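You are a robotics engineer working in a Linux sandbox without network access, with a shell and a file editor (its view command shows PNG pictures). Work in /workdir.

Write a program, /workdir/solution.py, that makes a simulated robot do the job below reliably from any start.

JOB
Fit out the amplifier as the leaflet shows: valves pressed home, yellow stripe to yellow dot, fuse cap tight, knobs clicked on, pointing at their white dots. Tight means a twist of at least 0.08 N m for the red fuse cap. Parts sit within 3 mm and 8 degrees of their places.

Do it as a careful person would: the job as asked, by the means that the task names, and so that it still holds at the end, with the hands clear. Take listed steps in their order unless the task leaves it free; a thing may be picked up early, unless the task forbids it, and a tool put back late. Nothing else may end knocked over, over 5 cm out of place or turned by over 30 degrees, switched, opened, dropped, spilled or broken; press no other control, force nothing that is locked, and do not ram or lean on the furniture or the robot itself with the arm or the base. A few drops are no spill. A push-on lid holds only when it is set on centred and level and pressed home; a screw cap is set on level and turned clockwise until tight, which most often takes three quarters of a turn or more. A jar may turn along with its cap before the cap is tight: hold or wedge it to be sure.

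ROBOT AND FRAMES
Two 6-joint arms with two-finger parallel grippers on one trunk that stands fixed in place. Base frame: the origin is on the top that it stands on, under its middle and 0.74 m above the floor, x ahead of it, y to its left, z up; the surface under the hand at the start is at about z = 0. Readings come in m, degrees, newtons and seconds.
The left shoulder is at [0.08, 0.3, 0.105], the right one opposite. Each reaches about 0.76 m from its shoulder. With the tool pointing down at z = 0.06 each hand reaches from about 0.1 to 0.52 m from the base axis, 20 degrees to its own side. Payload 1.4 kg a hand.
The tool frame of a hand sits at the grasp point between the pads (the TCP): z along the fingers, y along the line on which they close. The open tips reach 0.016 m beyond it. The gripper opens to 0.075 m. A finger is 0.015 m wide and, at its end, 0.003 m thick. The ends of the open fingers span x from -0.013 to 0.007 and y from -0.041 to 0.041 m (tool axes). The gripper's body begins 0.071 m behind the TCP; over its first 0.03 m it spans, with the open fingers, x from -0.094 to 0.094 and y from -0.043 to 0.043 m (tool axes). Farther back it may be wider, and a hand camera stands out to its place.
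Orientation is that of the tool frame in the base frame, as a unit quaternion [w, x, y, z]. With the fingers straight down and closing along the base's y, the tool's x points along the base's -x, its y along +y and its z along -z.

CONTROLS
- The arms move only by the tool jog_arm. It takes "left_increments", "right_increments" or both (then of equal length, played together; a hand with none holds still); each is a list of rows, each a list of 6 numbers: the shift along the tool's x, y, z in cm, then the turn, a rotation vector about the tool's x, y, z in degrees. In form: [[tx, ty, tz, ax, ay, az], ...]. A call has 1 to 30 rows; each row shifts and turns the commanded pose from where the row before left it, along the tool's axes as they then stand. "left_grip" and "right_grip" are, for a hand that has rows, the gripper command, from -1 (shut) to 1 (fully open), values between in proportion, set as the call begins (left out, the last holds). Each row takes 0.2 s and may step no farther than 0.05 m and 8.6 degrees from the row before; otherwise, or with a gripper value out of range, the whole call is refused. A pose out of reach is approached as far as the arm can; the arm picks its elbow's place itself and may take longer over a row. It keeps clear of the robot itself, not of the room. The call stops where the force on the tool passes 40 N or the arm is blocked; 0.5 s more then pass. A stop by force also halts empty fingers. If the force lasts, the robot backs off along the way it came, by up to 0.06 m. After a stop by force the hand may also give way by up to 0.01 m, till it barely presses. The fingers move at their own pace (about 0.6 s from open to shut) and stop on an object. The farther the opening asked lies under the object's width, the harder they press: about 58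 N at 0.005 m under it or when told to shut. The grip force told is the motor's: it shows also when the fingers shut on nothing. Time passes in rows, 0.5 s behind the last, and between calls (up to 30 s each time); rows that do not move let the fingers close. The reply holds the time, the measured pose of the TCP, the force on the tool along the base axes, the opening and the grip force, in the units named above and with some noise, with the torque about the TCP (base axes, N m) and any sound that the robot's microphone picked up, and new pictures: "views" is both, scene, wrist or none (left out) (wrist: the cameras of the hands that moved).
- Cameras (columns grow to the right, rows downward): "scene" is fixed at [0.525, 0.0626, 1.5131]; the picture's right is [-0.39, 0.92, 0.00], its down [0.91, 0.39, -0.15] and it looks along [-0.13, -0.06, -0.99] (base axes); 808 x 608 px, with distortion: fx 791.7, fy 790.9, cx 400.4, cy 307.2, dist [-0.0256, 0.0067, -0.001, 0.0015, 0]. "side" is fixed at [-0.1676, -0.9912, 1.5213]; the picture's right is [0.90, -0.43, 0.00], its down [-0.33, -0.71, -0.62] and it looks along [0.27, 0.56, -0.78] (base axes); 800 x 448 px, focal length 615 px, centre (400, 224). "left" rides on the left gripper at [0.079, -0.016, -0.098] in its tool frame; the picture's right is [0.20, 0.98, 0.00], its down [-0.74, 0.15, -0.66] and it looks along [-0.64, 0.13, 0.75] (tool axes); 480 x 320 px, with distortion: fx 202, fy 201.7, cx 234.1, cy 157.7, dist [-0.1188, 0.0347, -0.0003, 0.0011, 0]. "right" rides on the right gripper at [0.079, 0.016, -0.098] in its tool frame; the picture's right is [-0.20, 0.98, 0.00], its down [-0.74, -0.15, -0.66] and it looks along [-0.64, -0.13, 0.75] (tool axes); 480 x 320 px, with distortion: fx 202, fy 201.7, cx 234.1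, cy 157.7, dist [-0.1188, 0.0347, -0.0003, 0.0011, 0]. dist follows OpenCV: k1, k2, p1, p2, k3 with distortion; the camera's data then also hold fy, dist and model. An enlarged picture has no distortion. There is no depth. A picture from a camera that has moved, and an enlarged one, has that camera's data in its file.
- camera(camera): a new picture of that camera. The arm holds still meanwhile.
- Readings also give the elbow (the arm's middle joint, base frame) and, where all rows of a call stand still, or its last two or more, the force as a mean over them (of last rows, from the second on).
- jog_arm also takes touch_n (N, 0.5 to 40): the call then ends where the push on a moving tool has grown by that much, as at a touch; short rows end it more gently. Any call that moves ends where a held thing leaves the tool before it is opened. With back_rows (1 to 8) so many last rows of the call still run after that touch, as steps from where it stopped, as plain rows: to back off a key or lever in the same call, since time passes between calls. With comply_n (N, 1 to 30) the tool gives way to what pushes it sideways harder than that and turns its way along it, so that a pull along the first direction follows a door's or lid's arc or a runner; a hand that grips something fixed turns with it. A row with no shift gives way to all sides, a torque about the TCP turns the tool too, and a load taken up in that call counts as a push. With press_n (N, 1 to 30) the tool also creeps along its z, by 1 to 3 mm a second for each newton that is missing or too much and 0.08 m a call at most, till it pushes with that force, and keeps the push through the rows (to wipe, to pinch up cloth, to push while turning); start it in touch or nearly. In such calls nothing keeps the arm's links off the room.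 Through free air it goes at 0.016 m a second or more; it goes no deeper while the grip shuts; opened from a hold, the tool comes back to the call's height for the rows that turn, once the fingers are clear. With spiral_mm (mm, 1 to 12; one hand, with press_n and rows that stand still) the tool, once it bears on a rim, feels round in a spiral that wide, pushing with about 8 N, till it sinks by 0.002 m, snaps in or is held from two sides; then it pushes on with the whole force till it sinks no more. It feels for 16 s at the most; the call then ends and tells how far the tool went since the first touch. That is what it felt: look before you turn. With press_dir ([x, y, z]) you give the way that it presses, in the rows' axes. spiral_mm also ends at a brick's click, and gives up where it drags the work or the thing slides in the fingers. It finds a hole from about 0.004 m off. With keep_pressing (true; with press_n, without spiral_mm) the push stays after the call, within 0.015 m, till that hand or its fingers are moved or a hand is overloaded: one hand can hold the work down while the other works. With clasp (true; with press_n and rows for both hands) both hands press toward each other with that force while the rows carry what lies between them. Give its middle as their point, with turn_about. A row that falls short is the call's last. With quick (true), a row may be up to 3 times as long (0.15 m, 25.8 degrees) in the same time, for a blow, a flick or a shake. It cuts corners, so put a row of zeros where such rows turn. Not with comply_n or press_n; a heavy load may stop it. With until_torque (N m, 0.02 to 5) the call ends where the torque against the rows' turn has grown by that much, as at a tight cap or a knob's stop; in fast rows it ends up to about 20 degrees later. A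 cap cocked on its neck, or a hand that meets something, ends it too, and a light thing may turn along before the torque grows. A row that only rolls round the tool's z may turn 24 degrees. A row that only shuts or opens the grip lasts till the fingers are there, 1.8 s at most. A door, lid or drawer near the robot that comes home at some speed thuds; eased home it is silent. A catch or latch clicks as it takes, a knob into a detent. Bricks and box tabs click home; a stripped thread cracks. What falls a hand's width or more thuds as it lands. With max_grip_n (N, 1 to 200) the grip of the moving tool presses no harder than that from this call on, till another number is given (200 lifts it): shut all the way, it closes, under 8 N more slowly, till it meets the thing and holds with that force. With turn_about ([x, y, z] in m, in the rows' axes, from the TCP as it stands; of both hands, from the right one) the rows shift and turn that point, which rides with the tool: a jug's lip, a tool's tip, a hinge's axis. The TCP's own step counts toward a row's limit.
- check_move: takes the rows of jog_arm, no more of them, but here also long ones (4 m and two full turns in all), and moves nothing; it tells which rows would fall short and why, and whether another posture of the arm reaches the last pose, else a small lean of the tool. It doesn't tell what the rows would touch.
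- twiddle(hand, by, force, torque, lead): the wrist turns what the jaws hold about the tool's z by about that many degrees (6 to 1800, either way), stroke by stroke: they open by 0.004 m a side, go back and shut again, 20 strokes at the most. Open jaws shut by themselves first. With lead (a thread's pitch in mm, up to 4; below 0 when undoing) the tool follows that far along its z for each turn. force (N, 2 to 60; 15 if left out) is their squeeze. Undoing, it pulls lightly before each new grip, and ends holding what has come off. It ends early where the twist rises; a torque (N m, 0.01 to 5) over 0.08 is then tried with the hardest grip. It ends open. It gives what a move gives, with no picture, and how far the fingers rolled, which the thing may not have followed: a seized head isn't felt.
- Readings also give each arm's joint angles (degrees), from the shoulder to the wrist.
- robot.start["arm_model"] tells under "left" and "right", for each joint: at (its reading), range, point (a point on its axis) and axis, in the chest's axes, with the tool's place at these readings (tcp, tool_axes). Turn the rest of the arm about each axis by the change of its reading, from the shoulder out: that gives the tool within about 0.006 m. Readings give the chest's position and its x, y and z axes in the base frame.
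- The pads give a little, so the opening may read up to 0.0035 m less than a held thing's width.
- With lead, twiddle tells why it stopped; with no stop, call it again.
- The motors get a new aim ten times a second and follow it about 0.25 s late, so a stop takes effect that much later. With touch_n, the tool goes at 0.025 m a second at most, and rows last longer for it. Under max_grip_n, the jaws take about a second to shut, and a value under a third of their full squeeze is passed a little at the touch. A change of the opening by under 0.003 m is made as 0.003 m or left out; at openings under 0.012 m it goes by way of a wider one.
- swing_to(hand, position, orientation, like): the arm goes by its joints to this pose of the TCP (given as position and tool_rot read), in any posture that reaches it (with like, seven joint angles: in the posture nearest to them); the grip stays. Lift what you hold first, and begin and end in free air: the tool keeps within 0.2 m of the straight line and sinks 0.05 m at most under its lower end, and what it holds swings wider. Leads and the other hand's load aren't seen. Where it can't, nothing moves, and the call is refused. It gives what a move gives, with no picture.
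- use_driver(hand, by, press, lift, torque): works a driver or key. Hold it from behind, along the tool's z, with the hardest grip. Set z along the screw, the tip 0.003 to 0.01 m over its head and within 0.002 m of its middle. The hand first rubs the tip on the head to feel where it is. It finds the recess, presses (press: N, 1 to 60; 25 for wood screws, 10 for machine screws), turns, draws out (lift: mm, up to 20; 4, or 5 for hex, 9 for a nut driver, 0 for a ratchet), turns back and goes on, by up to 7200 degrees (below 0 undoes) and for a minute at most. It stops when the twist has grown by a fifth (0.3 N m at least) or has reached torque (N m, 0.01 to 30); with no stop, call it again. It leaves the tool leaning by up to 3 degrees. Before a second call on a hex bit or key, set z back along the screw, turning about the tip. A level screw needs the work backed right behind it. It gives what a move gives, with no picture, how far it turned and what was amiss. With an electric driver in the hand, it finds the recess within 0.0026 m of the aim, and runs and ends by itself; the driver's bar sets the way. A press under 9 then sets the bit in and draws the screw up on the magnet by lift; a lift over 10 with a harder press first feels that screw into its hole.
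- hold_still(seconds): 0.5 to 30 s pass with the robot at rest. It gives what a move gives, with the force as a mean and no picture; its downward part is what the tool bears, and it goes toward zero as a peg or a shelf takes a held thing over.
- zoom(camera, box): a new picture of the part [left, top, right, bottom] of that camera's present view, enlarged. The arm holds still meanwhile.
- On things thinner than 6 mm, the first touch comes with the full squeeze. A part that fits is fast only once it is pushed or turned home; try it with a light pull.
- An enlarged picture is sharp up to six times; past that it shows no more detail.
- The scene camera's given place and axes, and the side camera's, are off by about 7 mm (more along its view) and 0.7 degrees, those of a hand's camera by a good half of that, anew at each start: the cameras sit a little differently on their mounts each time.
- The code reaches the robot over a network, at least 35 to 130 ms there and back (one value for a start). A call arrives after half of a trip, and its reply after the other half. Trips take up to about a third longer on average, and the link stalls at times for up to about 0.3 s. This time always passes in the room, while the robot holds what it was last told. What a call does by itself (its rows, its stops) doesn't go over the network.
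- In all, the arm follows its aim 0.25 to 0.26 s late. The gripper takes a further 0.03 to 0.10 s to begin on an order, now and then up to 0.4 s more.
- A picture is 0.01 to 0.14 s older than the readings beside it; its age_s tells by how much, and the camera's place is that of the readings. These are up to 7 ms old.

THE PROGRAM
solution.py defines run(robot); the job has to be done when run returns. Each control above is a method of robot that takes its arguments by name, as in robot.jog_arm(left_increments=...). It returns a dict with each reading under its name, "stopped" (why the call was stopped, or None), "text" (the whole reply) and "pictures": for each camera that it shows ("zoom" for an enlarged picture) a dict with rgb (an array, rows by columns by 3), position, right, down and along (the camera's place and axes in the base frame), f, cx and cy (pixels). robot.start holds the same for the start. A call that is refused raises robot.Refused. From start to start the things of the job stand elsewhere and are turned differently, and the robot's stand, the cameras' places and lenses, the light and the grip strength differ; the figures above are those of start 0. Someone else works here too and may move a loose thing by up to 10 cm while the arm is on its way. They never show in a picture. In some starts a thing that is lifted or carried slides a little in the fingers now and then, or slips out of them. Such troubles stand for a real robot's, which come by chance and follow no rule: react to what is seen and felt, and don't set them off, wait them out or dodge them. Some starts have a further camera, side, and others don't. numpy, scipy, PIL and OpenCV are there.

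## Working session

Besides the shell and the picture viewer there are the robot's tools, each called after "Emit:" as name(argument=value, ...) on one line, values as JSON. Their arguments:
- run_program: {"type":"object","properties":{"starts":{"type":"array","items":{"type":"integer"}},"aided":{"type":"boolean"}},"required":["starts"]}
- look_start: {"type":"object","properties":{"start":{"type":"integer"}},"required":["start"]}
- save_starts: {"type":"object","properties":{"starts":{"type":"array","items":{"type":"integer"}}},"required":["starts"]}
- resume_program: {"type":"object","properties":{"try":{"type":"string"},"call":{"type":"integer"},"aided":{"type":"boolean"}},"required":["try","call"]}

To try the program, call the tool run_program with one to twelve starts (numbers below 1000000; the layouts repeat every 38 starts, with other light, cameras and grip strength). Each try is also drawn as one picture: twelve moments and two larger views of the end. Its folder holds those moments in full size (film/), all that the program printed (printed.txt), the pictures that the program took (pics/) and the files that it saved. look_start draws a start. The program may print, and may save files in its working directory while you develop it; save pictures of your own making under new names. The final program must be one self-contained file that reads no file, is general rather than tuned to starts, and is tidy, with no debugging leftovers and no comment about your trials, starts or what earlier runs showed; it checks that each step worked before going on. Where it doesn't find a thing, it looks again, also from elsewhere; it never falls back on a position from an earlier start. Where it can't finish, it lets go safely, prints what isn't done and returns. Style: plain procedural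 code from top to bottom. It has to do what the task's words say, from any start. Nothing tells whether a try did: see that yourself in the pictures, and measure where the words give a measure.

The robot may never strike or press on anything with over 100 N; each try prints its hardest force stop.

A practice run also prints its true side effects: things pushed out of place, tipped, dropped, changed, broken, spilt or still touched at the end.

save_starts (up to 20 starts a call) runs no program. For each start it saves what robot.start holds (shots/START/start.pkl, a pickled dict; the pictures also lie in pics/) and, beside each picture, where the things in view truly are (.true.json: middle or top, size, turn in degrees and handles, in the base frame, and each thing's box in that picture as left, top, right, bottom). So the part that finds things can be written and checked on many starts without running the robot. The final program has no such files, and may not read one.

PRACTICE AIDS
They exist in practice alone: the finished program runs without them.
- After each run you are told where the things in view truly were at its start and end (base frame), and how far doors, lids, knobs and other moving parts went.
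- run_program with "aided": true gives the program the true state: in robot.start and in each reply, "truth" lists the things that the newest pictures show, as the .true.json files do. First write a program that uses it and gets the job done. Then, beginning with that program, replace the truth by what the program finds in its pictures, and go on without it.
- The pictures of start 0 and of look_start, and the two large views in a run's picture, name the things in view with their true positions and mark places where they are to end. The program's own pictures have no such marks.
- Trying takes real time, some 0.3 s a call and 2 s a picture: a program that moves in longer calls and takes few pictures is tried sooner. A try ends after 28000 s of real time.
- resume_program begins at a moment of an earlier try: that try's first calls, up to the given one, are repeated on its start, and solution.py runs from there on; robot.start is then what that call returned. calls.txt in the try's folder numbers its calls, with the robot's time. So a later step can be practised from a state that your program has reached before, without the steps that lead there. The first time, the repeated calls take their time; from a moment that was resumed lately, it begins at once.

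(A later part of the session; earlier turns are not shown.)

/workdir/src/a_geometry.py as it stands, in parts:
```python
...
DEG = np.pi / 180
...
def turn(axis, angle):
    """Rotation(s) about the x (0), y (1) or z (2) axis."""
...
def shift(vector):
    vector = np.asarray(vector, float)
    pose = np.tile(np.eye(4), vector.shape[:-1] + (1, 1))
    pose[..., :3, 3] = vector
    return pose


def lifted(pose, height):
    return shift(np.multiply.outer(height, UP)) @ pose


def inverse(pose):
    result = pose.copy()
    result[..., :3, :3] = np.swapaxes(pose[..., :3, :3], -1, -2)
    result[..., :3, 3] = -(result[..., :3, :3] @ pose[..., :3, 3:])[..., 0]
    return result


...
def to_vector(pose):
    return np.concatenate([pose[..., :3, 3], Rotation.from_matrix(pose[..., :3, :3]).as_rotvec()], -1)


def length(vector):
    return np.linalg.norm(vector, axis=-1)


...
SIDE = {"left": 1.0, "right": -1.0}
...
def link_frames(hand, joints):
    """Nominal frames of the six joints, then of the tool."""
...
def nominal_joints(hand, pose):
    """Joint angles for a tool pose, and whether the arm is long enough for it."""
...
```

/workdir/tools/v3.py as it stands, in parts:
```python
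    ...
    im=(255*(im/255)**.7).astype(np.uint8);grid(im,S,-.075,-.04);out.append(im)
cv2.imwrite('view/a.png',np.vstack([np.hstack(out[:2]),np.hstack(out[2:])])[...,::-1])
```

View /workdir/start0/pics/000_scene.png

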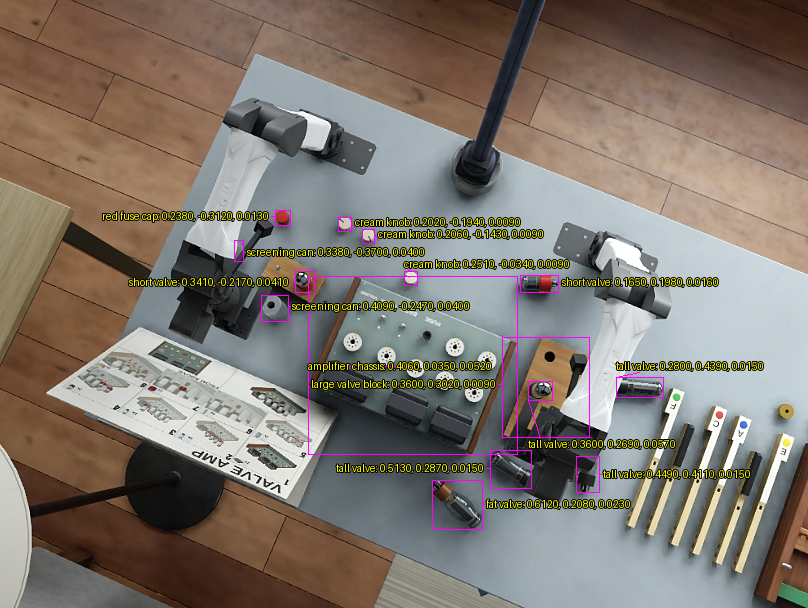

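```bash
cd /workdir && cat > old/g1.py <<'EOF'
import pickle
def run(robot):
    s=robot.start;cmd={}
    def rows(h,poses):
        out=[]
        for T in poses:
            v=to_vector(inverse(cmd[h])@T);out.append([float(a) for a in np.r_[v[:3]*100,v[3:]/DEG]]);cmd[h]=T
        return out
    def thin(T0,P):
        out=[];last=T0
        for k,T in enumerate(P):
            nxt=P[k+1] if k+1<len(P) else None
            if nxt is not None:
                v=to_vector(inverse(last)@nxt)
                if length(v[:3])<.045 and length(v[3:])<8*DEG: continue
            out.append(T);last=T
        return out
    paths={}
    for h in SIDE:
        T=shift(s[h+'_position']);T[:3,:3]=Rotation.from_quat(s[h+'_tool_rot'],scalar_first=True).as_matrix();cmd[h]=T
        q=nominal_joints(h,T)[0]
        Rz=turn(2,q[0])
        P=[]
        for k in range(1,41):
            A=lifted(T,.13*k/40);A[:3,:3]=(Rz@turn(1,-35*DEG*k/40)@inverse(Rz)@T)[:3,:3];P.append(A)
        q0=nominal_joints(h,P[-1])[0];q1=np.array([100*SIDE[h],-50,20,70,0,0])*DEG
        qm=q1.copy();qm[0]=q0[0]
        P+=list(link_frames(h,np.linspace(q0,qm,100)[1:])[6])+list(link_frames(h,np.linspace(qm,q1,100)[1:])[6])
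        paths[h+'_increments']=rows(h,thin(T,P))
    n=max(len(v) for v in paths.values())
    for v in paths.values(): v+=[[0.]*6]*(n-len(v))
    for k in range(0,n,30):
        r=robot.jog_arm(**{h:v[k:k+30] for h,v in paths.items()},views='both' if k+30>=n else 'none')
        if r['stopped']:print(r['stopped'])
    D={'start':s,'reply':r}
    for cam in('scene','side'):
        if cam not in s['pictures']:continue
        H,W=s['pictures'][cam]['rgb'].shape[:2]
        D[cam]=[robot.zoom(camera=cam,box=[0,0,W,H])]
        if cam=='scene':
            for i in range(3):
                for j in range(3):
                    D[cam].append(robot.zoom(camera=cam,box=[int(W*.32*i),int(H*.32*j),int(W*(.32*i+.36)),int(H*(.32*j+.36))]))
    pickle.dump(D,open('survey.pkl','wb'))
EOF
cat src/a_geometry.py old/g1.py > solution.py
python3 - <<'EOF'
import pickle,json
D=pickle.load(open('runs/009_start0/survey.pkl','rb'))
print(D['reply'].keys())
for t in D['reply']['truth']: print(t)
print(D['scene'][1].keys())
EOF
```

```text
dict_keys(['stopped', 'text', 't', 'left_position', 'left_tool_rot', 'left_force', 'left_torque', 'left_grip_width', 'left_grasp_force', 'left_joint angles', 'left_elbow', 'right_position', 'right_tool_rot', 'right_force', 'right_torque', 'right_grip_width', 'right_grasp_force', 'right_joint angles', 'right_elbow', "left joints allow a turn about the tool's z of", "right joints allow a turn about the tool's z of", 'chest position', 'chest axes', 'truth', 'pictures'])
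{'name': 'amplifier chassis', 'centre': [0.406, 0.035, 0.052], 'size': [0.328, 0.224, 0.104], 'yaw': -90.0, 'tilt': 0, 'foot_top_z': [0.0, 0.104]}
{'name': 'screening can', 'centre': [0.338, -0.37, 0.04], 'size': [0.039, 0.037, 0.079], 'yaw': -59.0, 'tilt': 0, 'foot_top_z': [0.0, 0.079]}
{'name': 'screening can', 'centre': [0.409, -0.247, 0.04], 'size': [0.039, 0.037, 0.079], 'yaw': -169.0, 'tilt': 0, 'foot_top_z': [0.0, 0.079]}
{'name': 'tall valve', 'centre': [0.28, 0.439, 0.015], 'size': [0.032, 0.032, 0.104], 'yaw': -173.0, 'tilt': 92, 'foot_top_z': [-0.004, 0.035]}
{'name': 'tall valve', 'centre': [0.36, 0.269, 0.057], 'size': [0.032, 0.032, 0.104], 'yaw': -90.0, 'tilt': 0, 'foot_top_z': [0.005, 0.109]}
{'name': 'tall valve', 'centre': [0.513, 0.287, 0.015], 'size': [0.032, 0.032, 0.104], 'yaw': -21.0, 'tilt': 92, 'foot_top_z': [-0.004, 0.035]}
{'name': 'tall valve', 'centre': [0.449, 0.411, 0.015], 'size': [0.032, 0.032, 0.104], 'yaw': -91.0, 'tilt': 92, 'foot_top_z': [-0.004, 0.035]}
{'name': 'fat valve', 'centre': [0.612, 0.208, 0.023], 'size': [0.044, 0.044, 0.115], 'yaw': 152.0, 'tilt': 98, 'foot_top_z': [-0.016, 0.062]}
{'name': 'short valve', 'centre': [0.165, 0.198, 0.016], 'size': [0.032, 0.032, 0.071], 'yaw': -12.0, 'tilt': 96, 'foot_top_z': [-0.006, 0.037]}
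{'name': 'short valve', 'centre': [0.341, -0.217, 0.041], 'size': [0.032, 0.032, 0.071], 'yaw': -96.0, 'tilt': 0, 'foot_top_z': [0.005, 0.076]}
{'name': 'red fuse cap', 'centre': [0.238, -0.312, 0.013], 'size': [0.025, 0.025, 0.026], 'yaw': -86.0, 'tilt': 0, 'foot_top_z': [0.0, 0.026]}
{'name': 'cream knob', 'centre': [0.251, -0.034, 0.009], 'size': [0.024, 0.024, 0.018], 'yaw': -177.0, 'tilt': 0, 'foot_top_z': [0.0, 0.018]}
{'name': 'cream knob', 'centre': [0.206, -0.143, 0.009], 'size': [0.024, 0.024, 0.018], 'yaw': -41.0, 'tilt': 0, 'foot_top_z': [0.0, 0.018]}
{'name': 'cream knob', 'centre': [0.202, -0.194, 0.009], 'size': [0.024, 0.024, 0.018], 'yaw': 161.0, 'tilt': 0, 'foot_top_z': [0.0, 0.018]}
{'name': 'brass thumb nut', 'centre': [0.212, 0.72, 0.008], 'size': [0.028, 0.027, 0.016], 'yaw': -90.0, 'tilt': 0, 'foot_top_z': [0.0, 0.016]}
{'name': 'large valve block', 'centre': [0.36, 0.302, 0.009], 'size': [0.12, 0.2, 0.018], 'yaw': -90.0, 'tilt': 0, 'foot_top_z': [0.0, 0.018]}
dict_keys(['stopped', 'text', '2.74 times; it has an f, cx and cy of its own', 'truth', 'pictures'])
```

Emit:
run_program(starts=[1,2,3,4,5,6,7,8,9,10,11,12], aided=true)

```text
start 1: the program ran to its end; ended at 7 s after 12 calls; force stops 0; side effects: none; picture: runs/010_start1/film.png
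truly, at the start (base frame, m): amplifier chassis middle [0.323, 0.189, 0.052], turned -88.0 degrees; screening can middle [0.086, 0.132, 0.04], turned 103.0 degrees; screening can middle [0.174, -0.167, 0.04], turned -112.0 degrees; cartridge fuse middle [0.409, -0.103, 0.02], turned -90.0 degrees; tall valve middle [0.193, 0.558, 0.015], turned -120.0 degrees; tall valve middle [0.31, 0.419, 0.057], turned -90.0 degrees; tall valve middle [0.274, 0.562, 0.015], turned 15.0 degrees; tall valve middle [0.346, 0.599, 0.015], turned -121.0 degrees; fat valve middle [0.38, 0.419, 0.062], turned -90.0 degrees; short valve middle [0.08, 0.468, 0.016], turned -49.0 degrees; short valve middle [0.354, -0.055, 0.018], turned 177.0 degrees; red fuse cap middle [0.272, -0.112, 0.013], turned 165.0 degrees; cream knob middle [0.251, -0.02, 0.009], turned 161.0 degrees; cream knob middle [0.074, 0.064, 0.009], turned 150.0 degrees; cream knob middle [0.131, -0.113, 0.009], turned -83.0 degrees; large valve block middle [0.31, 0.452, 0.009], turned -90.0 degrees
truly, at the end (base frame, m): amplifier chassis middle [0.323, 0.189, 0.052], turned -88.0 degrees; screening can middle [0.086, 0.132, 0.04], turned 103.0 degrees; screening can middle [0.174, -0.167, 0.04], turned -112.0 degrees; cartridge fuse middle [0.409, -0.103, 0.02], turned -90.0 degrees; tall valve middle [0.193, 0.558, 0.015], turned -120.0 degrees; tall valve middle [0.31, 0.419, 0.057], turned -90.0 degrees; tall valve middle [0.274, 0.562, 0.015], turned 15.0 degrees; tall valve middle [0.346, 0.599, 0.015], turned -121.0 degrees; fat valve middle [0.38, 0.419, 0.062], turned -90.0 degrees; short valve middle [0.08, 0.468, 0.016], turned -49.0 degrees; short valve middle [0.354, -0.055, 0.018], turned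 177.0 degrees; red fuse cap middle [0.272, -0.112, 0.013], turned 165.0 degrees; cream knob middle [0.251, -0.02, 0.009], turned 161.0 degrees; cream knob middle [0.074, 0.064, 0.009], turned 150.0 degrees; cream knob middle [0.131, -0.113, 0.009], turned -83.0 degrees; large valve block middle [0.31, 0.452, 0.009], turned -90.0 degrees

start 2: the program ran to its end; ended at 6 s after 12 calls; force stops 0; side effects: none; picture: runs/010_start2/film.png
truly, at the start (base frame, m): amplifier chassis middle [0.335, -0.01, 0.052], turned -90.0 degrees; screening can middle [0.24, -0.397, 0.04], turned 126.0 degrees; screening can middle [0.371, -0.415, 0.04], turned 8.0 degrees; cartridge fuse middle [0.355, -0.295, 0.02], turned -87.0 degrees; tall valve middle [0.345, 0.408, 0.015], turned 69.0 degrees; tall valve middle [0.274, 0.218, 0.057], turned -90.0 degrees; tall valve middle [0.274, 0.284, 0.057], turned -90.0 degrees; tall valve middle [0.468, 0.332, 0.015], turned -48.0 degrees; fat valve middle [0.545, 0.14, 0.023], turned 49.0 degrees; short valve middle [0.204, 0.218, 0.041], turned -90.0 degrees; short valve middle [0.431, -0.252, 0.016], turned 143.0 degrees; red fuse cap middle [0.175, -0.302, 0.013], turned -67.0 degrees; cream knob middle [0.189, -0.235, 0.009], turned -132.0 degrees; cream knob middle [0.153, -0.096, 0.009], turned -48.0 degrees; cream knob middle [0.277, -0.24, 0.009], turned -165.0 degrees; small valve block middle [0.353, -0.262, 0.009], turned -87.0 degrees
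truly, at the end (base frame, m): amplifier chassis middle [0.335, -0.01, 0.052], turned -90.0 degrees; screening can middle [0.24, -0.397, 0.04], turned 126.0 degrees; screening can middle [0.371, -0.415, 0.04], turned 8.0 degrees; tall valve middle [0.345, 0.408, 0.015], turned 69.0 degrees; tall valve middle [0.274, 0.218, 0.057], turned -90.0 degrees; tall valve middle [0.274, 0.284, 0.057], turned -90.0 degrees; tall valve middle [0.468, 0.332, 0.015], turned -48.0 degrees; fat valve middle [0.545, 0.14, 0.023], turned 49.0 degrees; short valve middle [0.204, 0.218, 0.041], turned -90.0 degrees; short valve middle [0.431, -0.252, 0.016], turned 143.0 degrees; red fuse cap middle [0.175, -0.302, 0.013], turned -67.0 degrees; cream knob middle [0.189, -0.235, 0.009], turned -132.0 degrees; cream knob middle [0.153, -0.096, 0.009], turned -48.0 degrees; cream knob middle [0.277, -0.24, 0.009], turned -165.0 degrees; brass thumb nut middle [0.162, 0.67, 0.008], turned -90.0 degrees; large valve block middle [0.274, 0.251, 0.009], turned -90.0 degrees

start 3: the program ran to its end; ended at 6 s after 12 calls; force stops 0; side effects: none; picture: runs/010_start3/film.png
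truly, at the start (base frame, m): amplifier chassis middle [0.29, 0.023, 0.052], turned 6.0 degrees; screening can middle [0.351, -0.24, 0.04], turned -87.0 degrees; screening can middle [0.175, -0.302, 0.04], turned 28.0 degrees; cartridge fuse middle [0.421, -0.327, 0.02], turned -99.0 degrees; tall valve middle [0.212, 0.362, 0.015], turned -125.0 degrees; tall valve middle [0.347, 0.204, 0.057], turned -92.0 degrees; tall valve middle [0.349, 0.367, 0.015], turned -73.0 degrees; tall valve middle [0.493, 0.374, 0.015], turned -76.0 degrees; fat valve middle [0.588, 0.23, 0.023], turned -3.0 degrees; short valve middle [0.278, 0.207, 0.041], turned -92.0 degrees; short valve middle [0.393, -0.159, 0.016], turned -180.0 degrees; red fuse cap middle [0.357, -0.323, 0.013], turned -102.0 degrees; cream knob middle [0.294, -0.247, 0.009], turned -74.0 degrees; cream knob middle [0.168, -0.187, 0.009], turned 169.0 degrees; cream knob middle [0.229, -0.236, 0.009], turned -81.0 degrees; small valve block middle [0.426, -0.295, 0.009], turned -99.0 degrees
truly, at the end (base frame, m): amplifier chassis middle [0.29, 0.023, 0.052], turned 6.0 degrees; screening can middle [0.351, -0.24, 0.04], turned -87.0 degrees; screening can middle [0.175, -0.302, 0.04], turned 28.0 degrees; cartridge fuse middle [0.421, -0.327, 0.02], turned -99.0 degrees; tall valve middle [0.212, 0.362, 0.015], turned -125.0 degrees; tall valve middle [0.347, 0.204, 0.057], turned -92.0 degrees; tall valve middle [0.349, 0.367, 0.015], turned -73.0 degrees; tall valve middle [0.493, 0.374, 0.015], turned -76.0 degrees; fat valve middle [0.588, 0.23, 0.023], turned -3.0 degrees; short valve middle [0.278, 0.207, 0.041], turned -92.0 degrees; short valve middle [0.393, -0.159, 0.016], turned -180.0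 degrees; red fuse cap middle [0.357, -0.323, 0.013], turned -102.0 degrees; cream knob middle [0.294, -0.247, 0.009], turned -74.0 degrees; cream knob middle [0.168, -0.187, 0.009], turned 169.0 degrees; cream knob middle [0.229, -0.236, 0.009], turned -81.0 degrees; brass thumb nut middle [0.212, 0.67, 0.008], turned -90.0 degrees

start 4: the program ran to its end; ended at 7 s after 12 calls; force stops 0; side effects: none; picture: runs/010_start4/film.png
truly, at the start (base frame, m): amplifier chassis middle [0.315, 0.093, 0.052], turned -178.0 degrees; screening can middle [0.044, -0.13, 0.04], turned 103.0 degrees; screening can middle [0.233, -0.295, 0.04], turned 110.0 degrees; cartridge fuse middle [0.38, -0.182, 0.02], turned -117.0 degrees; tall valve middle [0.307, 0.468, 0.015], turned 7.0 degrees; tall valve middle [0.36, 0.319, 0.057], turned -90.0 degrees; tall valve middle [0.36, 0.385, 0.057], turned -90.0 degrees; tall valve middle [0.423, 0.466, 0.015], turned -121.0 degrees; fat valve middle [0.541, 0.398, 0.023], turned 140.0 degrees; short valve middle [0.239, 0.332, 0.016], turned 153.0 degrees; short valve middle [0.492, -0.205, 0.016], turned -47.0 degrees; red fuse cap middle [0.301, -0.209, 0.013], turned 0.0 degrees; cream knob middle [0.237, -0.06, 0.009], turned -71.0 degrees; cream knob middle [0.157, -0.107, 0.009], turned -29.0 degrees; cream knob middle [0.218, -0.211, 0.009], turned 149.0 degrees; large valve block middle [0.36, 0.352, 0.009], turned -90.0 degrees
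truly, at the end (base frame, m): amplifier chassis middle [0.315, 0.093, 0.052], turned -178.0 degrees; screening can middle [0.044, -0.13, 0.04], turned 103.0 degrees; screening can middle [0.233, -0.295, 0.04], turned 110.0 degrees; tall valve middle [0.307, 0.468, 0.015], turned 7.0 degrees; tall valve middle [0.36, 0.319, 0.057], turned -90.0 degrees; tall valve middle [0.36, 0.385, 0.057], turned -90.0 degrees; tall valve middle [0.423, 0.466, 0.015], turned -121.0 degrees; fat valve middle [0.541, 0.398, 0.023], turned 140.0 degrees; short valve middle [0.239, 0.332, 0.016], turned 153.0 degrees; short valve middle [0.492, -0.205, 0.016], turned -47.0 degrees; red fuse cap middle [0.301, -0.209, 0.013], turned 0.0 degrees; cream knob middle [0.237, -0.06, 0.009], turned -71.0 degrees; cream knob middle [0.157, -0.107, 0.009], turned -29.0 degrees; cream knob middle [0.218, -0.211, 0.009], turned 149.0 degrees; large valve block middle [0.36, 0.352, 0.009], turned -90.0 degrees; brass thumb nut middle [0.212, 0.77, 0.008], turned -90.0 degrees

start 5: the program ran to its end; ended at 6 s after 12 calls; force stops 0; side effects: none; picture: runs/010_start5/film.png
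truly, at the start (base frame, m): amplifier chassis middle [0.385, 0.14, 0.052], turned -90.0 degrees; screening can middle [0.196, 0.129, 0.04], turned 9.0 degrees; screening can middle [0.277, -0.238, 0.04], turned 83.0 degrees; cartridge fuse middle [0.408, -0.201, 0.02], turned -70.0 degrees; tall valve middle [0.184, 0.526, 0.015], turned -177.0 degrees; tall valve middle [0.349, 0.361, 0.057], turned -87.0 degrees; tall valve middle [0.449, 0.537, 0.015], turned 60.0 degrees; tall valve middle [0.569, 0.297, 0.015], turned 156.0 degrees; fat valve middle [0.419, 0.364, 0.062], turned -87.0 degrees; short valve middle [0.279, 0.358, 0.041], turned -87.0 degrees; short valve middle [0.426, -0.117, 0.016], turned 59.0 degrees; red fuse cap middle [0.24, -0.133, 0.013], turned -145.0 degrees; cream knob middle [0.202, -0.001, 0.009], turned -88.0 degrees; cream knob middle [0.156, -0.067, 0.009], turned -7.0 degrees; cream knob middle [0.102, -0.035, 0.009], turned -111.0 degrees; large valve block middle [0.348, 0.394, 0.009], turned -87.0 degrees
truly, at the end (base frame, m): amplifier chassis middle [0.385, 0.14, 0.052], turned -90.0 degrees; screening can middle [0.196, 0.129, 0.04], turned 9.0 degrees; screening can middle [0.277, -0.238, 0.04], turned 83.0 degrees; tall valve middle [0.184, 0.526, 0.015], turned -177.0 degrees; tall valve middle [0.349, 0.361, 0.057], turned -87.0 degrees; tall valve middle [0.449, 0.537, 0.015], turned 60.0 degrees; tall valve middle [0.569, 0.297, 0.015], turned 156.0 degrees; fat valve middle [0.419, 0.364, 0.062], turned -87.0 degrees; short valve middle [0.279, 0.358, 0.041], turned -87.0 degrees; short valve middle [0.426, -0.117, 0.016], turned 59.0 degrees; red fuse cap middle [0.24, -0.133, 0.013], turned -145.0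 degrees; cream knob middle [0.202, -0.001, 0.009], turned -88.0 degrees; cream knob middle [0.156, -0.067, 0.009], turned -7.0 degrees; cream knob middle [0.102, -0.035, 0.009], turned -111.0 degrees; large valve block middle [0.348, 0.394, 0.009], turned -87.0 degrees

start 6: the program ran to its end; ended at 6 s after 12 calls; force stops 0; side effects: none; picture: runs/010_start6/film.png
truly, at the start (base frame, m): amplifier chassis middle [0.385, -0.06, 0.052], turned -90.0 degrees; screening can middle [0.403, -0.465, 0.04], turned -57.0 degrees; screening can middle [0.162, -0.136, 0.04], turned -124.0 degrees; cartridge fuse middle [0.408, -0.375, 0.02], turned -67.0 degrees; tall valve middle [0.229, 0.31, 0.015], turned 74.0 degrees; tall valve middle [0.295, 0.158, 0.057], turned -84.0 degrees; tall valve middle [0.44, 0.335, 0.015], turned -168.0 degrees; tall valve middle [0.463, 0.248, 0.015], turned 88.0 degrees; fat valve middle [0.629, 0.087, 0.023], turned 19.0 degrees; short valve middle [0.225, 0.15, 0.041], turned -84.0 degrees; short valve middle [0.482, -0.292, 0.016], turned -41.0 degrees; red fuse cap middle [0.312, -0.43, 0.013], turned -45.0 degrees; cream knob middle [0.222, -0.189, 0.009], turned -96.0 degrees; cream knob middle [0.296, -0.295, 0.009], turned -152.0 degrees; cream knob middle [0.162, -0.292, 0.009], turned 138.0 degrees; small valve block middle [0.395, -0.345, 0.009], turned -67.0 degrees
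truly, at the end (base frame, m): amplifier chassis middle [0.385, -0.06, 0.052], turned -90.0 degrees; screening can middle [0.403, -0.465, 0.04], turned -57.0 degrees; screening can middle [0.162, -0.136, 0.04], turned -124.0 degrees; tall valve middle [0.229, 0.31, 0.015], turned 74.0 degrees; tall valve middle [0.295, 0.158, 0.057], turned -84.0 degrees; tall valve middle [0.44, 0.335, 0.015], turned -168.0 degrees; tall valve middle [0.463, 0.248, 0.015], turned 88.0 degrees; fat valve middle [0.629, 0.087, 0.023], turned 19.0 degrees; short valve middle [0.225, 0.15, 0.041], turned -84.0 degrees; short valve middle [0.482, -0.292, 0.016], turned -41.0 degrees; red fuse cap middle [0.312, -0.43, 0.013], turned -45.0 degrees; cream knob middle [0.222, -0.189, 0.009], turned -96.0 degrees; cream knob middle [0.296, -0.295, 0.009], turned -152.0 degrees; cream knob middle [0.162, -0.292, 0.009], turned 138.0 degrees; brass thumb nut middle [0.212, 0.62, 0.008], turned -90.0 degrees; large valve block middle [0.291, 0.191, 0.009], turned -84.0 degrees

start 7: the program ran to its end; ended at 6 s after 12 calls; force stops 0; side effects: none; picture: runs/010_start7/film.png
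truly, at the start (base frame, m): amplifier chassis middle [0.291, -0.135, 0.052], turned -2.0 degrees; screening can middle [0.348, -0.463, 0.04], turned 128.0 degrees; screening can middle [0.101, -0.453, 0.04], turned -148.0 degrees; cartridge fuse middle [0.452, -0.45, 0.02], turned -76.0 degrees; tall valve middle [0.313, 0.293, 0.015], turned -79.0 degrees; tall valve middle [0.372, 0.046, 0.057], turned -94.0 degrees; tall valve middle [0.395, 0.212, 0.015], turned -18.0 degrees; tall valve middle [0.461, 0.232, 0.016], turned -95.0 degrees; fat valve middle [0.441, 0.041, 0.062], turned -94.0 degrees; short valve middle [0.17, 0.087, 0.016], turned 168.0 degrees; short valve middle [0.414, -0.332, 0.016], turned 133.0 degrees; red fuse cap middle [0.256, -0.427, 0.013], turned 118.0 degrees; cream knob middle [0.241, -0.328, 0.009], turned 30.0 degrees; cream knob middle [0.18, -0.314, 0.009], turned 162.0 degrees; cream knob middle [0.314, -0.524, 0.009], turned 114.0 degrees; white f key middle [0.39, 0.316, 0.011], turned -90.0 degrees
truly, at the end (base frame, m): amplifier chassis middle [0.291, -0.135, 0.052], turned -2.0 degrees; screening can middle [0.348, -0.463, 0.04], turned 128.0 degrees; screening can middle [0.101, -0.453, 0.04], turned -148.0 degrees; tall valve middle [0.313, 0.293, 0.015], turned -79.0 degrees; tall valve middle [0.372, 0.046, 0.057], turned -94.0 degrees; tall valve middle [0.395, 0.212, 0.015], turned -18.0 degrees; tall valve middle [0.461, 0.232, 0.016], turned -95.0 degrees; fat valve middle [0.441, 0.041, 0.062], turned -94.0 degrees; short valve middle [0.17, 0.087, 0.016], turned 168.0 degrees; short valve middle [0.414, -0.332, 0.016], turned 133.0 degrees; red fuse cap middle [0.256, -0.427, 0.013], turned 118.0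 degrees; cream knob middle [0.241, -0.328, 0.009], turned 30.0 degrees; cream knob middle [0.18, -0.314, 0.009], turned 162.0 degrees; cream knob middle [0.314, -0.524, 0.009], turned 114.0 degrees; brass thumb nut middle [0.212, 0.52, 0.008], turned -90.0 degrees; key stop rail middle [0.21, 0.69, 0.007], turned -90.0 degrees

start 8: the program ran to its end; ended at 6 s after 12 calls; force stops 0; side effects: none; picture: runs/010_start8/film.png
truly, at the start (base frame, m): amplifier chassis middle [0.385, -0.06, 0.052], turned -90.0 degrees; screening can middle [0.364, -0.479, 0.04], turned 9.0 degrees; screening can middle [0.362, -0.315, 0.04], turned -52.0 degrees; cartridge fuse middle [0.459, -0.352, 0.02], turned -72.0 degrees; tall valve middle [0.287, 0.326, 0.015], turned -26.0 degrees; tall valve middle [0.333, 0.161, 0.057], turned -87.0 degrees; tall valve middle [0.358, 0.289, 0.015], turned 63.0 degrees; tall valve middle [0.574, 0.264, 0.015], turned 19.0 degrees; fat valve middle [0.581, 0.06, 0.023], turned -63.0 degrees; short valve middle [0.263, 0.157, 0.041], turned -87.0 degrees; short valve middle [0.441, -0.295, 0.041], turned -72.0 degrees; red fuse cap middle [0.258, -0.291, 0.013], turned 69.0 degrees; cream knob middle [0.236, -0.151, 0.009], turned -70.0 degrees; cream knob middle [0.174, -0.253, 0.009], turned -112.0 degrees; cream knob middle [0.328, -0.374, 0.009], turned -70.0 degrees; small valve block middle [0.449, -0.321, 0.009], turned -72.0 degrees
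truly, at the end (base frame, m): amplifier chassis middle [0.385, -0.06, 0.052], turned -90.0 degrees; screening can middle [0.364, -0.479, 0.04], turned 9.0 degrees; screening can middle [0.362, -0.315, 0.04], turned -52.0 degrees; cartridge fuse middle [0.459, -0.352, 0.02], turned -72.0 degrees; tall valve middle [0.287, 0.326, 0.015], turned -26.0 degrees; tall valve middle [0.333, 0.161, 0.057], turned -87.0 degrees; tall valve middle [0.358, 0.289, 0.015], turned 63.0 degrees; tall valve middle [0.574, 0.264, 0.015], turned 19.0 degrees; fat valve middle [0.581, 0.06, 0.023], turned -63.0 degrees; short valve middle [0.263, 0.157, 0.041], turned -87.0 degrees; short valve middle [0.441, -0.295, 0.041], turned -72.0 degrees; red fuse cap middle [0.258, -0.291, 0.013], turned 69.0 degrees; cream knob middle [0.236, -0.151, 0.009], turned -70.0 degrees; cream knob middle [0.174, -0.253, 0.009], turned -112.0 degrees; cream knob middle [0.328, -0.374, 0.009], turned -70.0 degrees

start 9: the program ran to its end; ended at 6 s after 12 calls; force stops 0; side effects: none; picture: runs/010_start9/film.png
truly, at the start (base frame, m): amplifier chassis middle [0.394, 0.03, 0.052], turned -91.0 degrees; screening can middle [0.391, -0.199, 0.04], turned -141.0 degrees; screening can middle [0.238, 0.028, 0.04], turned -9.0 degrees; cartridge fuse middle [0.493, -0.277, 0.02], turned -78.0 degrees; tall valve middle [0.281, 0.428, 0.015], turned 73.0 degrees; tall valve middle [0.362, 0.215, 0.047], turned 72.0 degrees; tall valve middle [0.356, 0.411, 0.015], turned 164.0 degrees; tall valve middle [0.456, 0.417, 0.015], turned 58.0 degrees; fat valve middle [0.508, 0.321, 0.023], turned 88.0 degrees; short valve middle [0.2, 0.324, 0.016], turned 92.0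 degrees; short valve middle [0.48, -0.218, 0.041], turned -78.0 degrees; red fuse cap middle [0.318, -0.195, 0.013], turned 0.0 degrees; cream knob middle [0.242, -0.154, 0.009], turned -38.0 degrees; cream knob middle [0.147, -0.037, 0.009], turned 6.0 degrees; cream knob middle [0.221, -0.242, 0.009], turned -48.0 degrees; large valve block middle [0.36, 0.302, 0.009], turned -90.0 degrees
truly, at the end (base frame, m): amplifier chassis middle [0.394, 0.03, 0.052], turned -91.0 degrees; screening can middle [0.391, -0.199, 0.04], turned -141.0 degrees; screening can middle [0.238, 0.028, 0.04], turned -9.0 degrees; tall valve middle [0.281, 0.428, 0.015], turned 73.0 degrees; tall valve middle [0.362, 0.215, 0.047], turned 72.0 degrees; tall valve middle [0.356, 0.411, 0.015], turned 164.0 degrees; tall valve middle [0.456, 0.417, 0.015], turned 58.0 degrees; fat valve middle [0.508, 0.321, 0.023], turned 88.0 degrees; short valve middle [0.2, 0.324, 0.016], turned 92.0 degrees; short valve middle [0.48, -0.218, 0.041], turned -78.0 degrees; red fuse cap middle [0.318, -0.195, 0.013], turned 0.0 degrees; cream knob middle [0.242, -0.154, 0.009], turned -38.0 degrees; cream knob middle [0.147, -0.037, 0.009], turned 6.0 degrees; cream knob middle [0.221, -0.242, 0.009], turned -48.0 degrees; brass thumb nut middle [0.212, 0.72, 0.008], turned -90.0 degrees; large valve block middle [0.36, 0.302, 0.009], turned -90.0 degrees

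start 10: the program ran to its end; ended at 6 s after 12 calls; force stops 0; side effects: none; picture: runs/010_start10/film.png
truly, at the start (base frame, m): amplifier chassis middle [0.349, 0.066, 0.052], turned 1.0 degrees; screening can middle [0.297, -0.27, 0.04], turned -94.0 degrees; screening can middle [0.24, -0.183, 0.04], turned 88.0 degrees; cartridge fuse middle [0.442, -0.207, 0.02], turned -97.0 degrees; tall valve middle [0.208, 0.449, 0.016], turned 114.0 degrees; tall valve middle [0.374, 0.237, 0.015], turned -5.0 degrees; tall valve middle [0.346, 0.514, 0.015], turned 23.0 degrees; tall valve middle [0.604, 0.359, 0.015], turned 68.0 degrees; fat valve middle [0.543, 0.235, 0.023], turned -135.0 degrees; short valve middle [0.125, 0.311, 0.016], turned 8.0 degrees; short valve middle [0.449, -0.147, 0.041], turned -97.0 degrees; red fuse cap middle [0.336, -0.175, 0.013], turned -31.0 degrees; cream knob middle [0.258, -0.11, 0.009], turned -68.0 degrees; cream knob middle [0.122, -0.04, 0.009], turned 165.0 degrees; cream knob middle [0.098, -0.126, 0.009], turned -85.0 degrees; small valve block middle [0.446, -0.174, 0.009], turned -97.0 degrees
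truly, at the end (base frame, m): amplifier chassis middle [0.349, 0.066, 0.052], turned 1.0 degrees; screening can middle [0.297, -0.27, 0.04], turned -94.0 degrees; screening can middle [0.24, -0.183, 0.04], turned 88.0 degrees; cartridge fuse middle [0.442, -0.207, 0.02], turned -97.0 degrees; tall valve middle [0.208, 0.449, 0.016], turned 114.0 degrees; tall valve middle [0.374, 0.237, 0.015], turned -5.0 degrees; tall valve middle [0.346, 0.514, 0.015], turned 23.0 degrees; tall valve middle [0.604, 0.359, 0.015], turned 68.0 degrees; fat valve middle [0.543, 0.235, 0.023], turned -135.0 degrees; short valve middle [0.125, 0.311, 0.016], turned 8.0 degrees; short valve middle [0.449, -0.147, 0.041], turned -97.0 degrees; red fuse cap middle [0.336, -0.175, 0.013], turned -31.0 degrees; cream knob middle [0.258, -0.11, 0.009], turned -68.0 degrees; cream knob middle [0.122, -0.04, 0.009], turned 165.0 degrees; cream knob middle [0.098, -0.126, 0.009], turned -85.0 degrees; large valve block middle [0.327, 0.381, 0.009], turned -78.0 degrees

start 11: the program ran to its end; ended at 7 s after 12 calls; force stops 0; side effects: none; picture: runs/010_start11/film.png
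truly, at the start (base frame, m): amplifier chassis middle [0.456, 0.079, 0.052], turned -1.0 degrees; screening can middle [0.225, -0.275, 0.04], turned -175.0 degrees; screening can middle [0.261, -0.086, 0.04], turned -19.0 degrees; cartridge fuse middle [0.422, -0.297, 0.02], turned -82.0 degrees; tall valve middle [0.257, 0.432, 0.015], turned 4.0 degrees; tall valve middle [0.33, 0.266, 0.057], turned -89.0 degrees; tall valve middle [0.416, 0.438, 0.015], turned 127.0 degrees; tall valve middle [0.515, 0.41, 0.015], turned 165.0 degrees; fat valve middle [0.497, 0.27, 0.023], turned 132.0 degrees; short valve middle [0.26, 0.265, 0.041], turned -89.0 degrees; short valve middle [0.406, -0.109, 0.016], turned 142.0 degrees; red fuse cap middle [0.309, -0.273, 0.013], turned 85.0 degrees; cream knob middle [0.318, -0.152, 0.009], turned -35.0 degrees; cream knob middle [0.33, -0.075, 0.009], turned 80.0 degrees; cream knob middle [0.179, -0.192, 0.009], turned -94.0 degrees; small valve block middle [0.417, -0.265, 0.009], turned -82.0 degrees
truly, at the end (base frame, m): amplifier chassis middle [0.456, 0.079, 0.052], turned -1.0 degrees; screening can middle [0.225, -0.275, 0.04], turned -175.0 degrees; screening can middle [0.261, -0.086, 0.04], turned -19.0 degrees; cartridge fuse middle [0.422, -0.297, 0.02], turned -82.0 degrees; tall valve middle [0.257, 0.432, 0.015], turned 4.0 degrees; tall valve middle [0.33, 0.266, 0.057], turned -89.0 degrees; tall valve middle [0.416, 0.438, 0.015], turned 127.0 degrees; tall valve middle [0.515, 0.41, 0.015], turned 165.0 degrees; fat valve middle [0.497, 0.27, 0.023], turned 132.0 degrees; short valve middle [0.26, 0.265, 0.041], turned -89.0 degrees; short valve middle [0.406, -0.109, 0.016], turned 142.0 degrees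; red fuse cap middle [0.309, -0.273, 0.013], turned 85.0 degrees; cream knob middle [0.318, -0.152, 0.009], turned -35.0 degrees; cream knob middle [0.33, -0.075, 0.009], turned 80.0 degrees; cream knob middle [0.179, -0.192, 0.009], turned -94.0 degrees; brass thumb nut middle [0.212, 0.72, 0.008], turned -90.0 degrees

start 12: the program ran to its end; ended at 7 s after 12 calls; force stops 0; side effects: none; picture: runs/010_start12/film.png
truly, at the start (base frame, m): amplifier chassis middle [0.476, 0.043, 0.052], turned -173.0 degrees; screening can middle [0.231, -0.066, 0.04], turned -78.0 degrees; screening can middle [0.166, -0.077, 0.04], turned 171.0 degrees; cartridge fuse middle [0.447, -0.311, 0.02], turned -75.0 degrees; tall valve middle [0.188, 0.298, 0.015], turned 72.0 degrees; tall valve middle [0.36, 0.219, 0.057], turned -90.0 degrees; tall valve middle [0.491, 0.387, 0.015], turned -70.0 degrees; tall valve middle [0.539, 0.297, 0.015], turned -95.0 degrees; fat valve middle [0.43, 0.219, 0.062], turned -90.0 degrees; short valve middle [0.29, 0.219, 0.041], turned -90.0 degrees; short valve middle [0.404, -0.152, 0.016], turned 86.0 degrees; red fuse cap middle [0.225, -0.256, 0.013], turned 13.0 degrees; cream knob middle [0.28, -0.162, 0.009], turned 25.0 degrees; cream knob middle [0.33, -0.136, 0.009], turned -149.0 degrees; cream knob middle [0.256, -0.34, 0.009], turned 122.0 degrees; large valve block middle [0.36, 0.252, 0.009], turned -90.0 degrees
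truly, at the end (base frame, m): amplifier chassis middle [0.476, 0.043, 0.052], turned -173.0 degrees; screening can middle [0.231, -0.066, 0.04], turned -78.0 degrees; screening can middle [0.166, -0.077, 0.04], turned 171.0 degrees; tall valve middle [0.188, 0.298, 0.015], turned 72.0 degrees; tall valve middle [0.36, 0.219, 0.057], turned -90.0 degrees; tall valve middle [0.491, 0.387, 0.015], turned -70.0 degrees; tall valve middle [0.539, 0.297, 0.015], turned -95.0 degrees; fat valve middle [0.43, 0.219, 0.062], turned -90.0 degrees; short valve middle [0.29, 0.219, 0.041], turned -90.0 degrees; short valve middle [0.404, -0.152, 0.016], turned 86.0 degrees; red fuse cap middle [0.225, -0.256, 0.013], turned 13.0 degrees; cream knob middle [0.28, -0.162, 0.009], turned 25.0 degrees; cream knob middle [0.33, -0.136, 0.009], turned -149.0 degrees; cream knob middle [0.256, -0.34, 0.009], turned 122.0 degrees; brass thumb nut middle [0.212, 0.67, 0.008], turned -90.0 degrees
```

```bash
cd /workdir && cat tools/lay.py; python3 - <<'EOF'
import json,glob
names={}
for i in range(38):
    for f in glob.glob(f'shots/{i}/pics/*.true.json'):
        d=json.load(open(f))
        for t in (d if isinstance(d,list) else d.get('things',d)):
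            names.setdefault(t['name'],{}).setdefault(i,t)
for n,v in names.items():
    t=list(v.values())[0]
    print(n,len(v),{k:x for k,x in t.items() if k not in('name','box')})
EOF
mkdir -p data; for i in 1 2 3 4 5 6 7 8 9 10 11 12; do cp runs/010_start$i/survey.pkl data/survey$i.pkl; done; cp runs/009_start0/survey.pkl data/survey0.pkl; df -h . | tail -1; nproc; free -g | head -2
```

```text
import json,glob,pickle,sys
import numpy as np, cv2
def things(i):
    th={}
    for f in glob.glob(f'/workdir/shots/{i}/pics/*.true.json'):
        for t in json.load(open(f))['things']:
            th[(t['name'],tuple(t['centre']))]=t
    return list(th.values())
if __name__=='__main__':
  tiles=[]
  for i in range(38):
    S=330
    im=np.full((300,480,3),255,np.uint8)
    P=lambda x,y:(int(240-y*S),int(260-x*S))
    for sy in(.3,-.3):
        cv2.circle(im,P(.06,sy),10,(0,0,0),-1);cv2.circle(im,P(.06,sy),int(.5*S),(200,200,200),1)
    cv2.circle(im,P(0,0),8,(0,0,0),1)
    n=0
    for t in things(i):
        c=t['centre'];a=np.radians(t['yaw']);s=t['size'];nm=t['name']
        u=np.array([np.cos(a),np.sin(a)]);v=np.array([-u[1],u[0]])
        if 'chassis' in nm or 'block' in nm:
            pts=[np.array(c[:2])+u*s[0]/2*p+v*s[1]/2*q for p,q in((1,1),(1,-1),(-1,-1),(-1,1))]
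            cv2.polylines(im,[np.array([P(*p) for p in pts])],True,(0,120,0) if 'chas' in nm else (0,120,200),1)
            if 'chas' in nm:
                cv2.line(im,P(*pts[0]),P(*pts[3]),(0,0,0),5)
        else:
            n+=1
            col={'tall':(0,0,0),'fat ':(0,100,180),'shor':(0,0,255),'scre':(150,150,150),'crea':(0,200,200),'red ':(255,0,255),'cart':(255,0,0)}.get(nm[:4],(0,255,0))
            if t['tilt']>30:
                cv2.line(im,P(*(np.array(c[:2])+v*s[2]/2)),P(*(np.array(c[:2])-v*s[2]/2)),col,4)
            else: cv2.circle(im,P(*c[:2]),max(2,int(s[0]/2*S)),col,-1)
    cv2.putText(im,f'{i} n={n}',(5,20),0,.6,(0,0,0),2);cv2.rectangle(im,(0,0),(479,299),(0,0,0),1)
    tiles.append(im)
  tiles+=[tiles[0]*0]*2
  for k in(0,20):
    cv2.imwrite(f'view/lay{k}.png',np.vstack([np.hstack(tiles[k+r*4:k+r*4+4]) for r in range(5)]))
amplifier chassis 38 {'centre': [0.406, 0.035, 0.052], 'size': [0.328, 0.224, 0.104], 'yaw': -90.0, 'tilt': 0, 'foot_top_z': [0.0, 0.104]}
screening can 38 {'centre': [0.338, -0.37, 0.04], 'size': [0.039, 0.037, 0.079], 'yaw': -59.0, 'tilt': 0, 'foot_top_z': [0.0, 0.079]}
cartridge fuse 37 {'centre': [0.335, -0.277, 0.02], 'size': [0.006, 0.006, 0.032], 'yaw': -96.0, 'tilt': 0, 'foot_top_z': [0.004, 0.036]}
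tall valve 38 {'centre': [0.28, 0.439, 0.015], 'size': [0.032, 0.032, 0.104], 'yaw': -173.0, 'tilt': 92, 'foot_top_z': [-0.004, 0.035]}
fat valve 38 {'centre': [0.612, 0.208, 0.023], 'size': [0.044, 0.044, 0.115], 'yaw': 152.0, 'tilt': 98, 'foot_top_z': [-0.016, 0.062]}
short valve 38 {'centre': [0.165, 0.198, 0.016], 'size': [0.032, 0.032, 0.071], 'yaw': -12.0, 'tilt': 96, 'foot_top_z': [-0.006, 0.037]}
red fuse cap 38 {'centre': [0.238, -0.312, 0.013], 'size': [0.025, 0.025, 0.026], 'yaw': -86.0, 'tilt': 0, 'foot_top_z': [0.0, 0.026]}
cream knob 38 {'centre': [0.251, -0.034, 0.009], 'size': [0.024, 0.024, 0.018], 'yaw': -177.0, 'tilt': 0, 'foot_top_z': [0.0, 0.018]}
large valve block 19 {'centre': [0.36, 0.302, 0.009], 'size': [0.12, 0.2, 0.018], 'yaw': -90.0, 'tilt': 0, 'foot_top_z': [0.0, 0.018]}
small valve block 15 {'centre': [0.353, -0.262, 0.009], 'size': [0.112, 0.056, 0.018], 'yaw': -87.0, 'tilt': 0, 'foot_top_z': [0.0, 0.018]}
white f key 2 {'centre': [0.39, 0.316, 0.011], 'size': [0.022, 0.27, 0.022], 'yaw': -90.0, 'tilt': 0, 'foot_top_z': [0.0, 0.022]}
black key 3 {'centre': [0.416, 0.293, 0.017], 'size': [0.012, 0.219, 0.034], 'yaw': -90.0, 'tilt': 0, 'foot_top_z': [0.0, 0.034]}
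/dev/vda        252G  2.6G   79G   4% /
2
               total        used        free      shared  buff/cache   available
Mem:               3           0           2           0           1           3
```

```bash
cd /workdir && python3 - <<'EOF'
import pickle,cv2,numpy as np
ims=[]
for i in range(1,13):
    D=pickle.load(open(f'data/survey{i}.pkl','rb'))
    p=D['reply']['pictures']['scene']['rgb']
    im=cv2.resize(p,(480,int(480*p.shape[0]/p.shape[1])),interpolation=cv2.INTER_AREA)
    c=np.zeros((362,480,3),np.uint8);c[:im.shape[0]]=im[:362];cv2.putText(c,str(i),(5,20),0,.7,(255,255,0),2);ims.append(c)
    print(i,p.shape,np.round(D['reply']['pictures']['scene']['position'],2),D['scene'][1]['pictures']['zoom']['rgb'].shape,round(D['scene'][1]['pictures']['zoom']['f']))
cv2.imwrite('view/a.png',np.vstack([np.hstack(ims[k:k+4]) for k in (0,4,8)])[...,::-1])
EOF
```

```text
1 (608, 808, 3) [-0.17  0.25  1.12] (609, 808, 3) 1813
2 (608, 808, 3) [-0.02 -0.25  1.08] (609, 808, 3) 1681
3 (608, 808, 3) [0.68 0.27 1.42] (609, 808, 3) 2172
4 (608, 808, 3) [0.6  0.48 1.42] (609, 808, 3) 2172
5 (608, 808, 3) [0.47 0.4  1.47] (609, 808, 3) 2081
6 (608, 808, 3) [0.15 0.04 1.1 ] (609, 808, 3) 1467
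7 (608, 808, 3) [ 0.38 -0.42  1.52] (609, 808, 3) 1945
8 (608, 808, 3) [ 0.07 -0.09  1.12] (609, 808, 3) 1925
9 (608, 808, 3) [0.46 0.52 1.41] (609, 808, 3) 2172
10 (608, 808, 3) [0.57 0.02 1.15] (609, 808, 3) 1781
11 (608, 808, 3) [0.54 0.2  1.13] (609, 808, 3) 1756
12 (608, 808, 3) [0.36 0.23 1.48] (609, 808, 3) 1952
```

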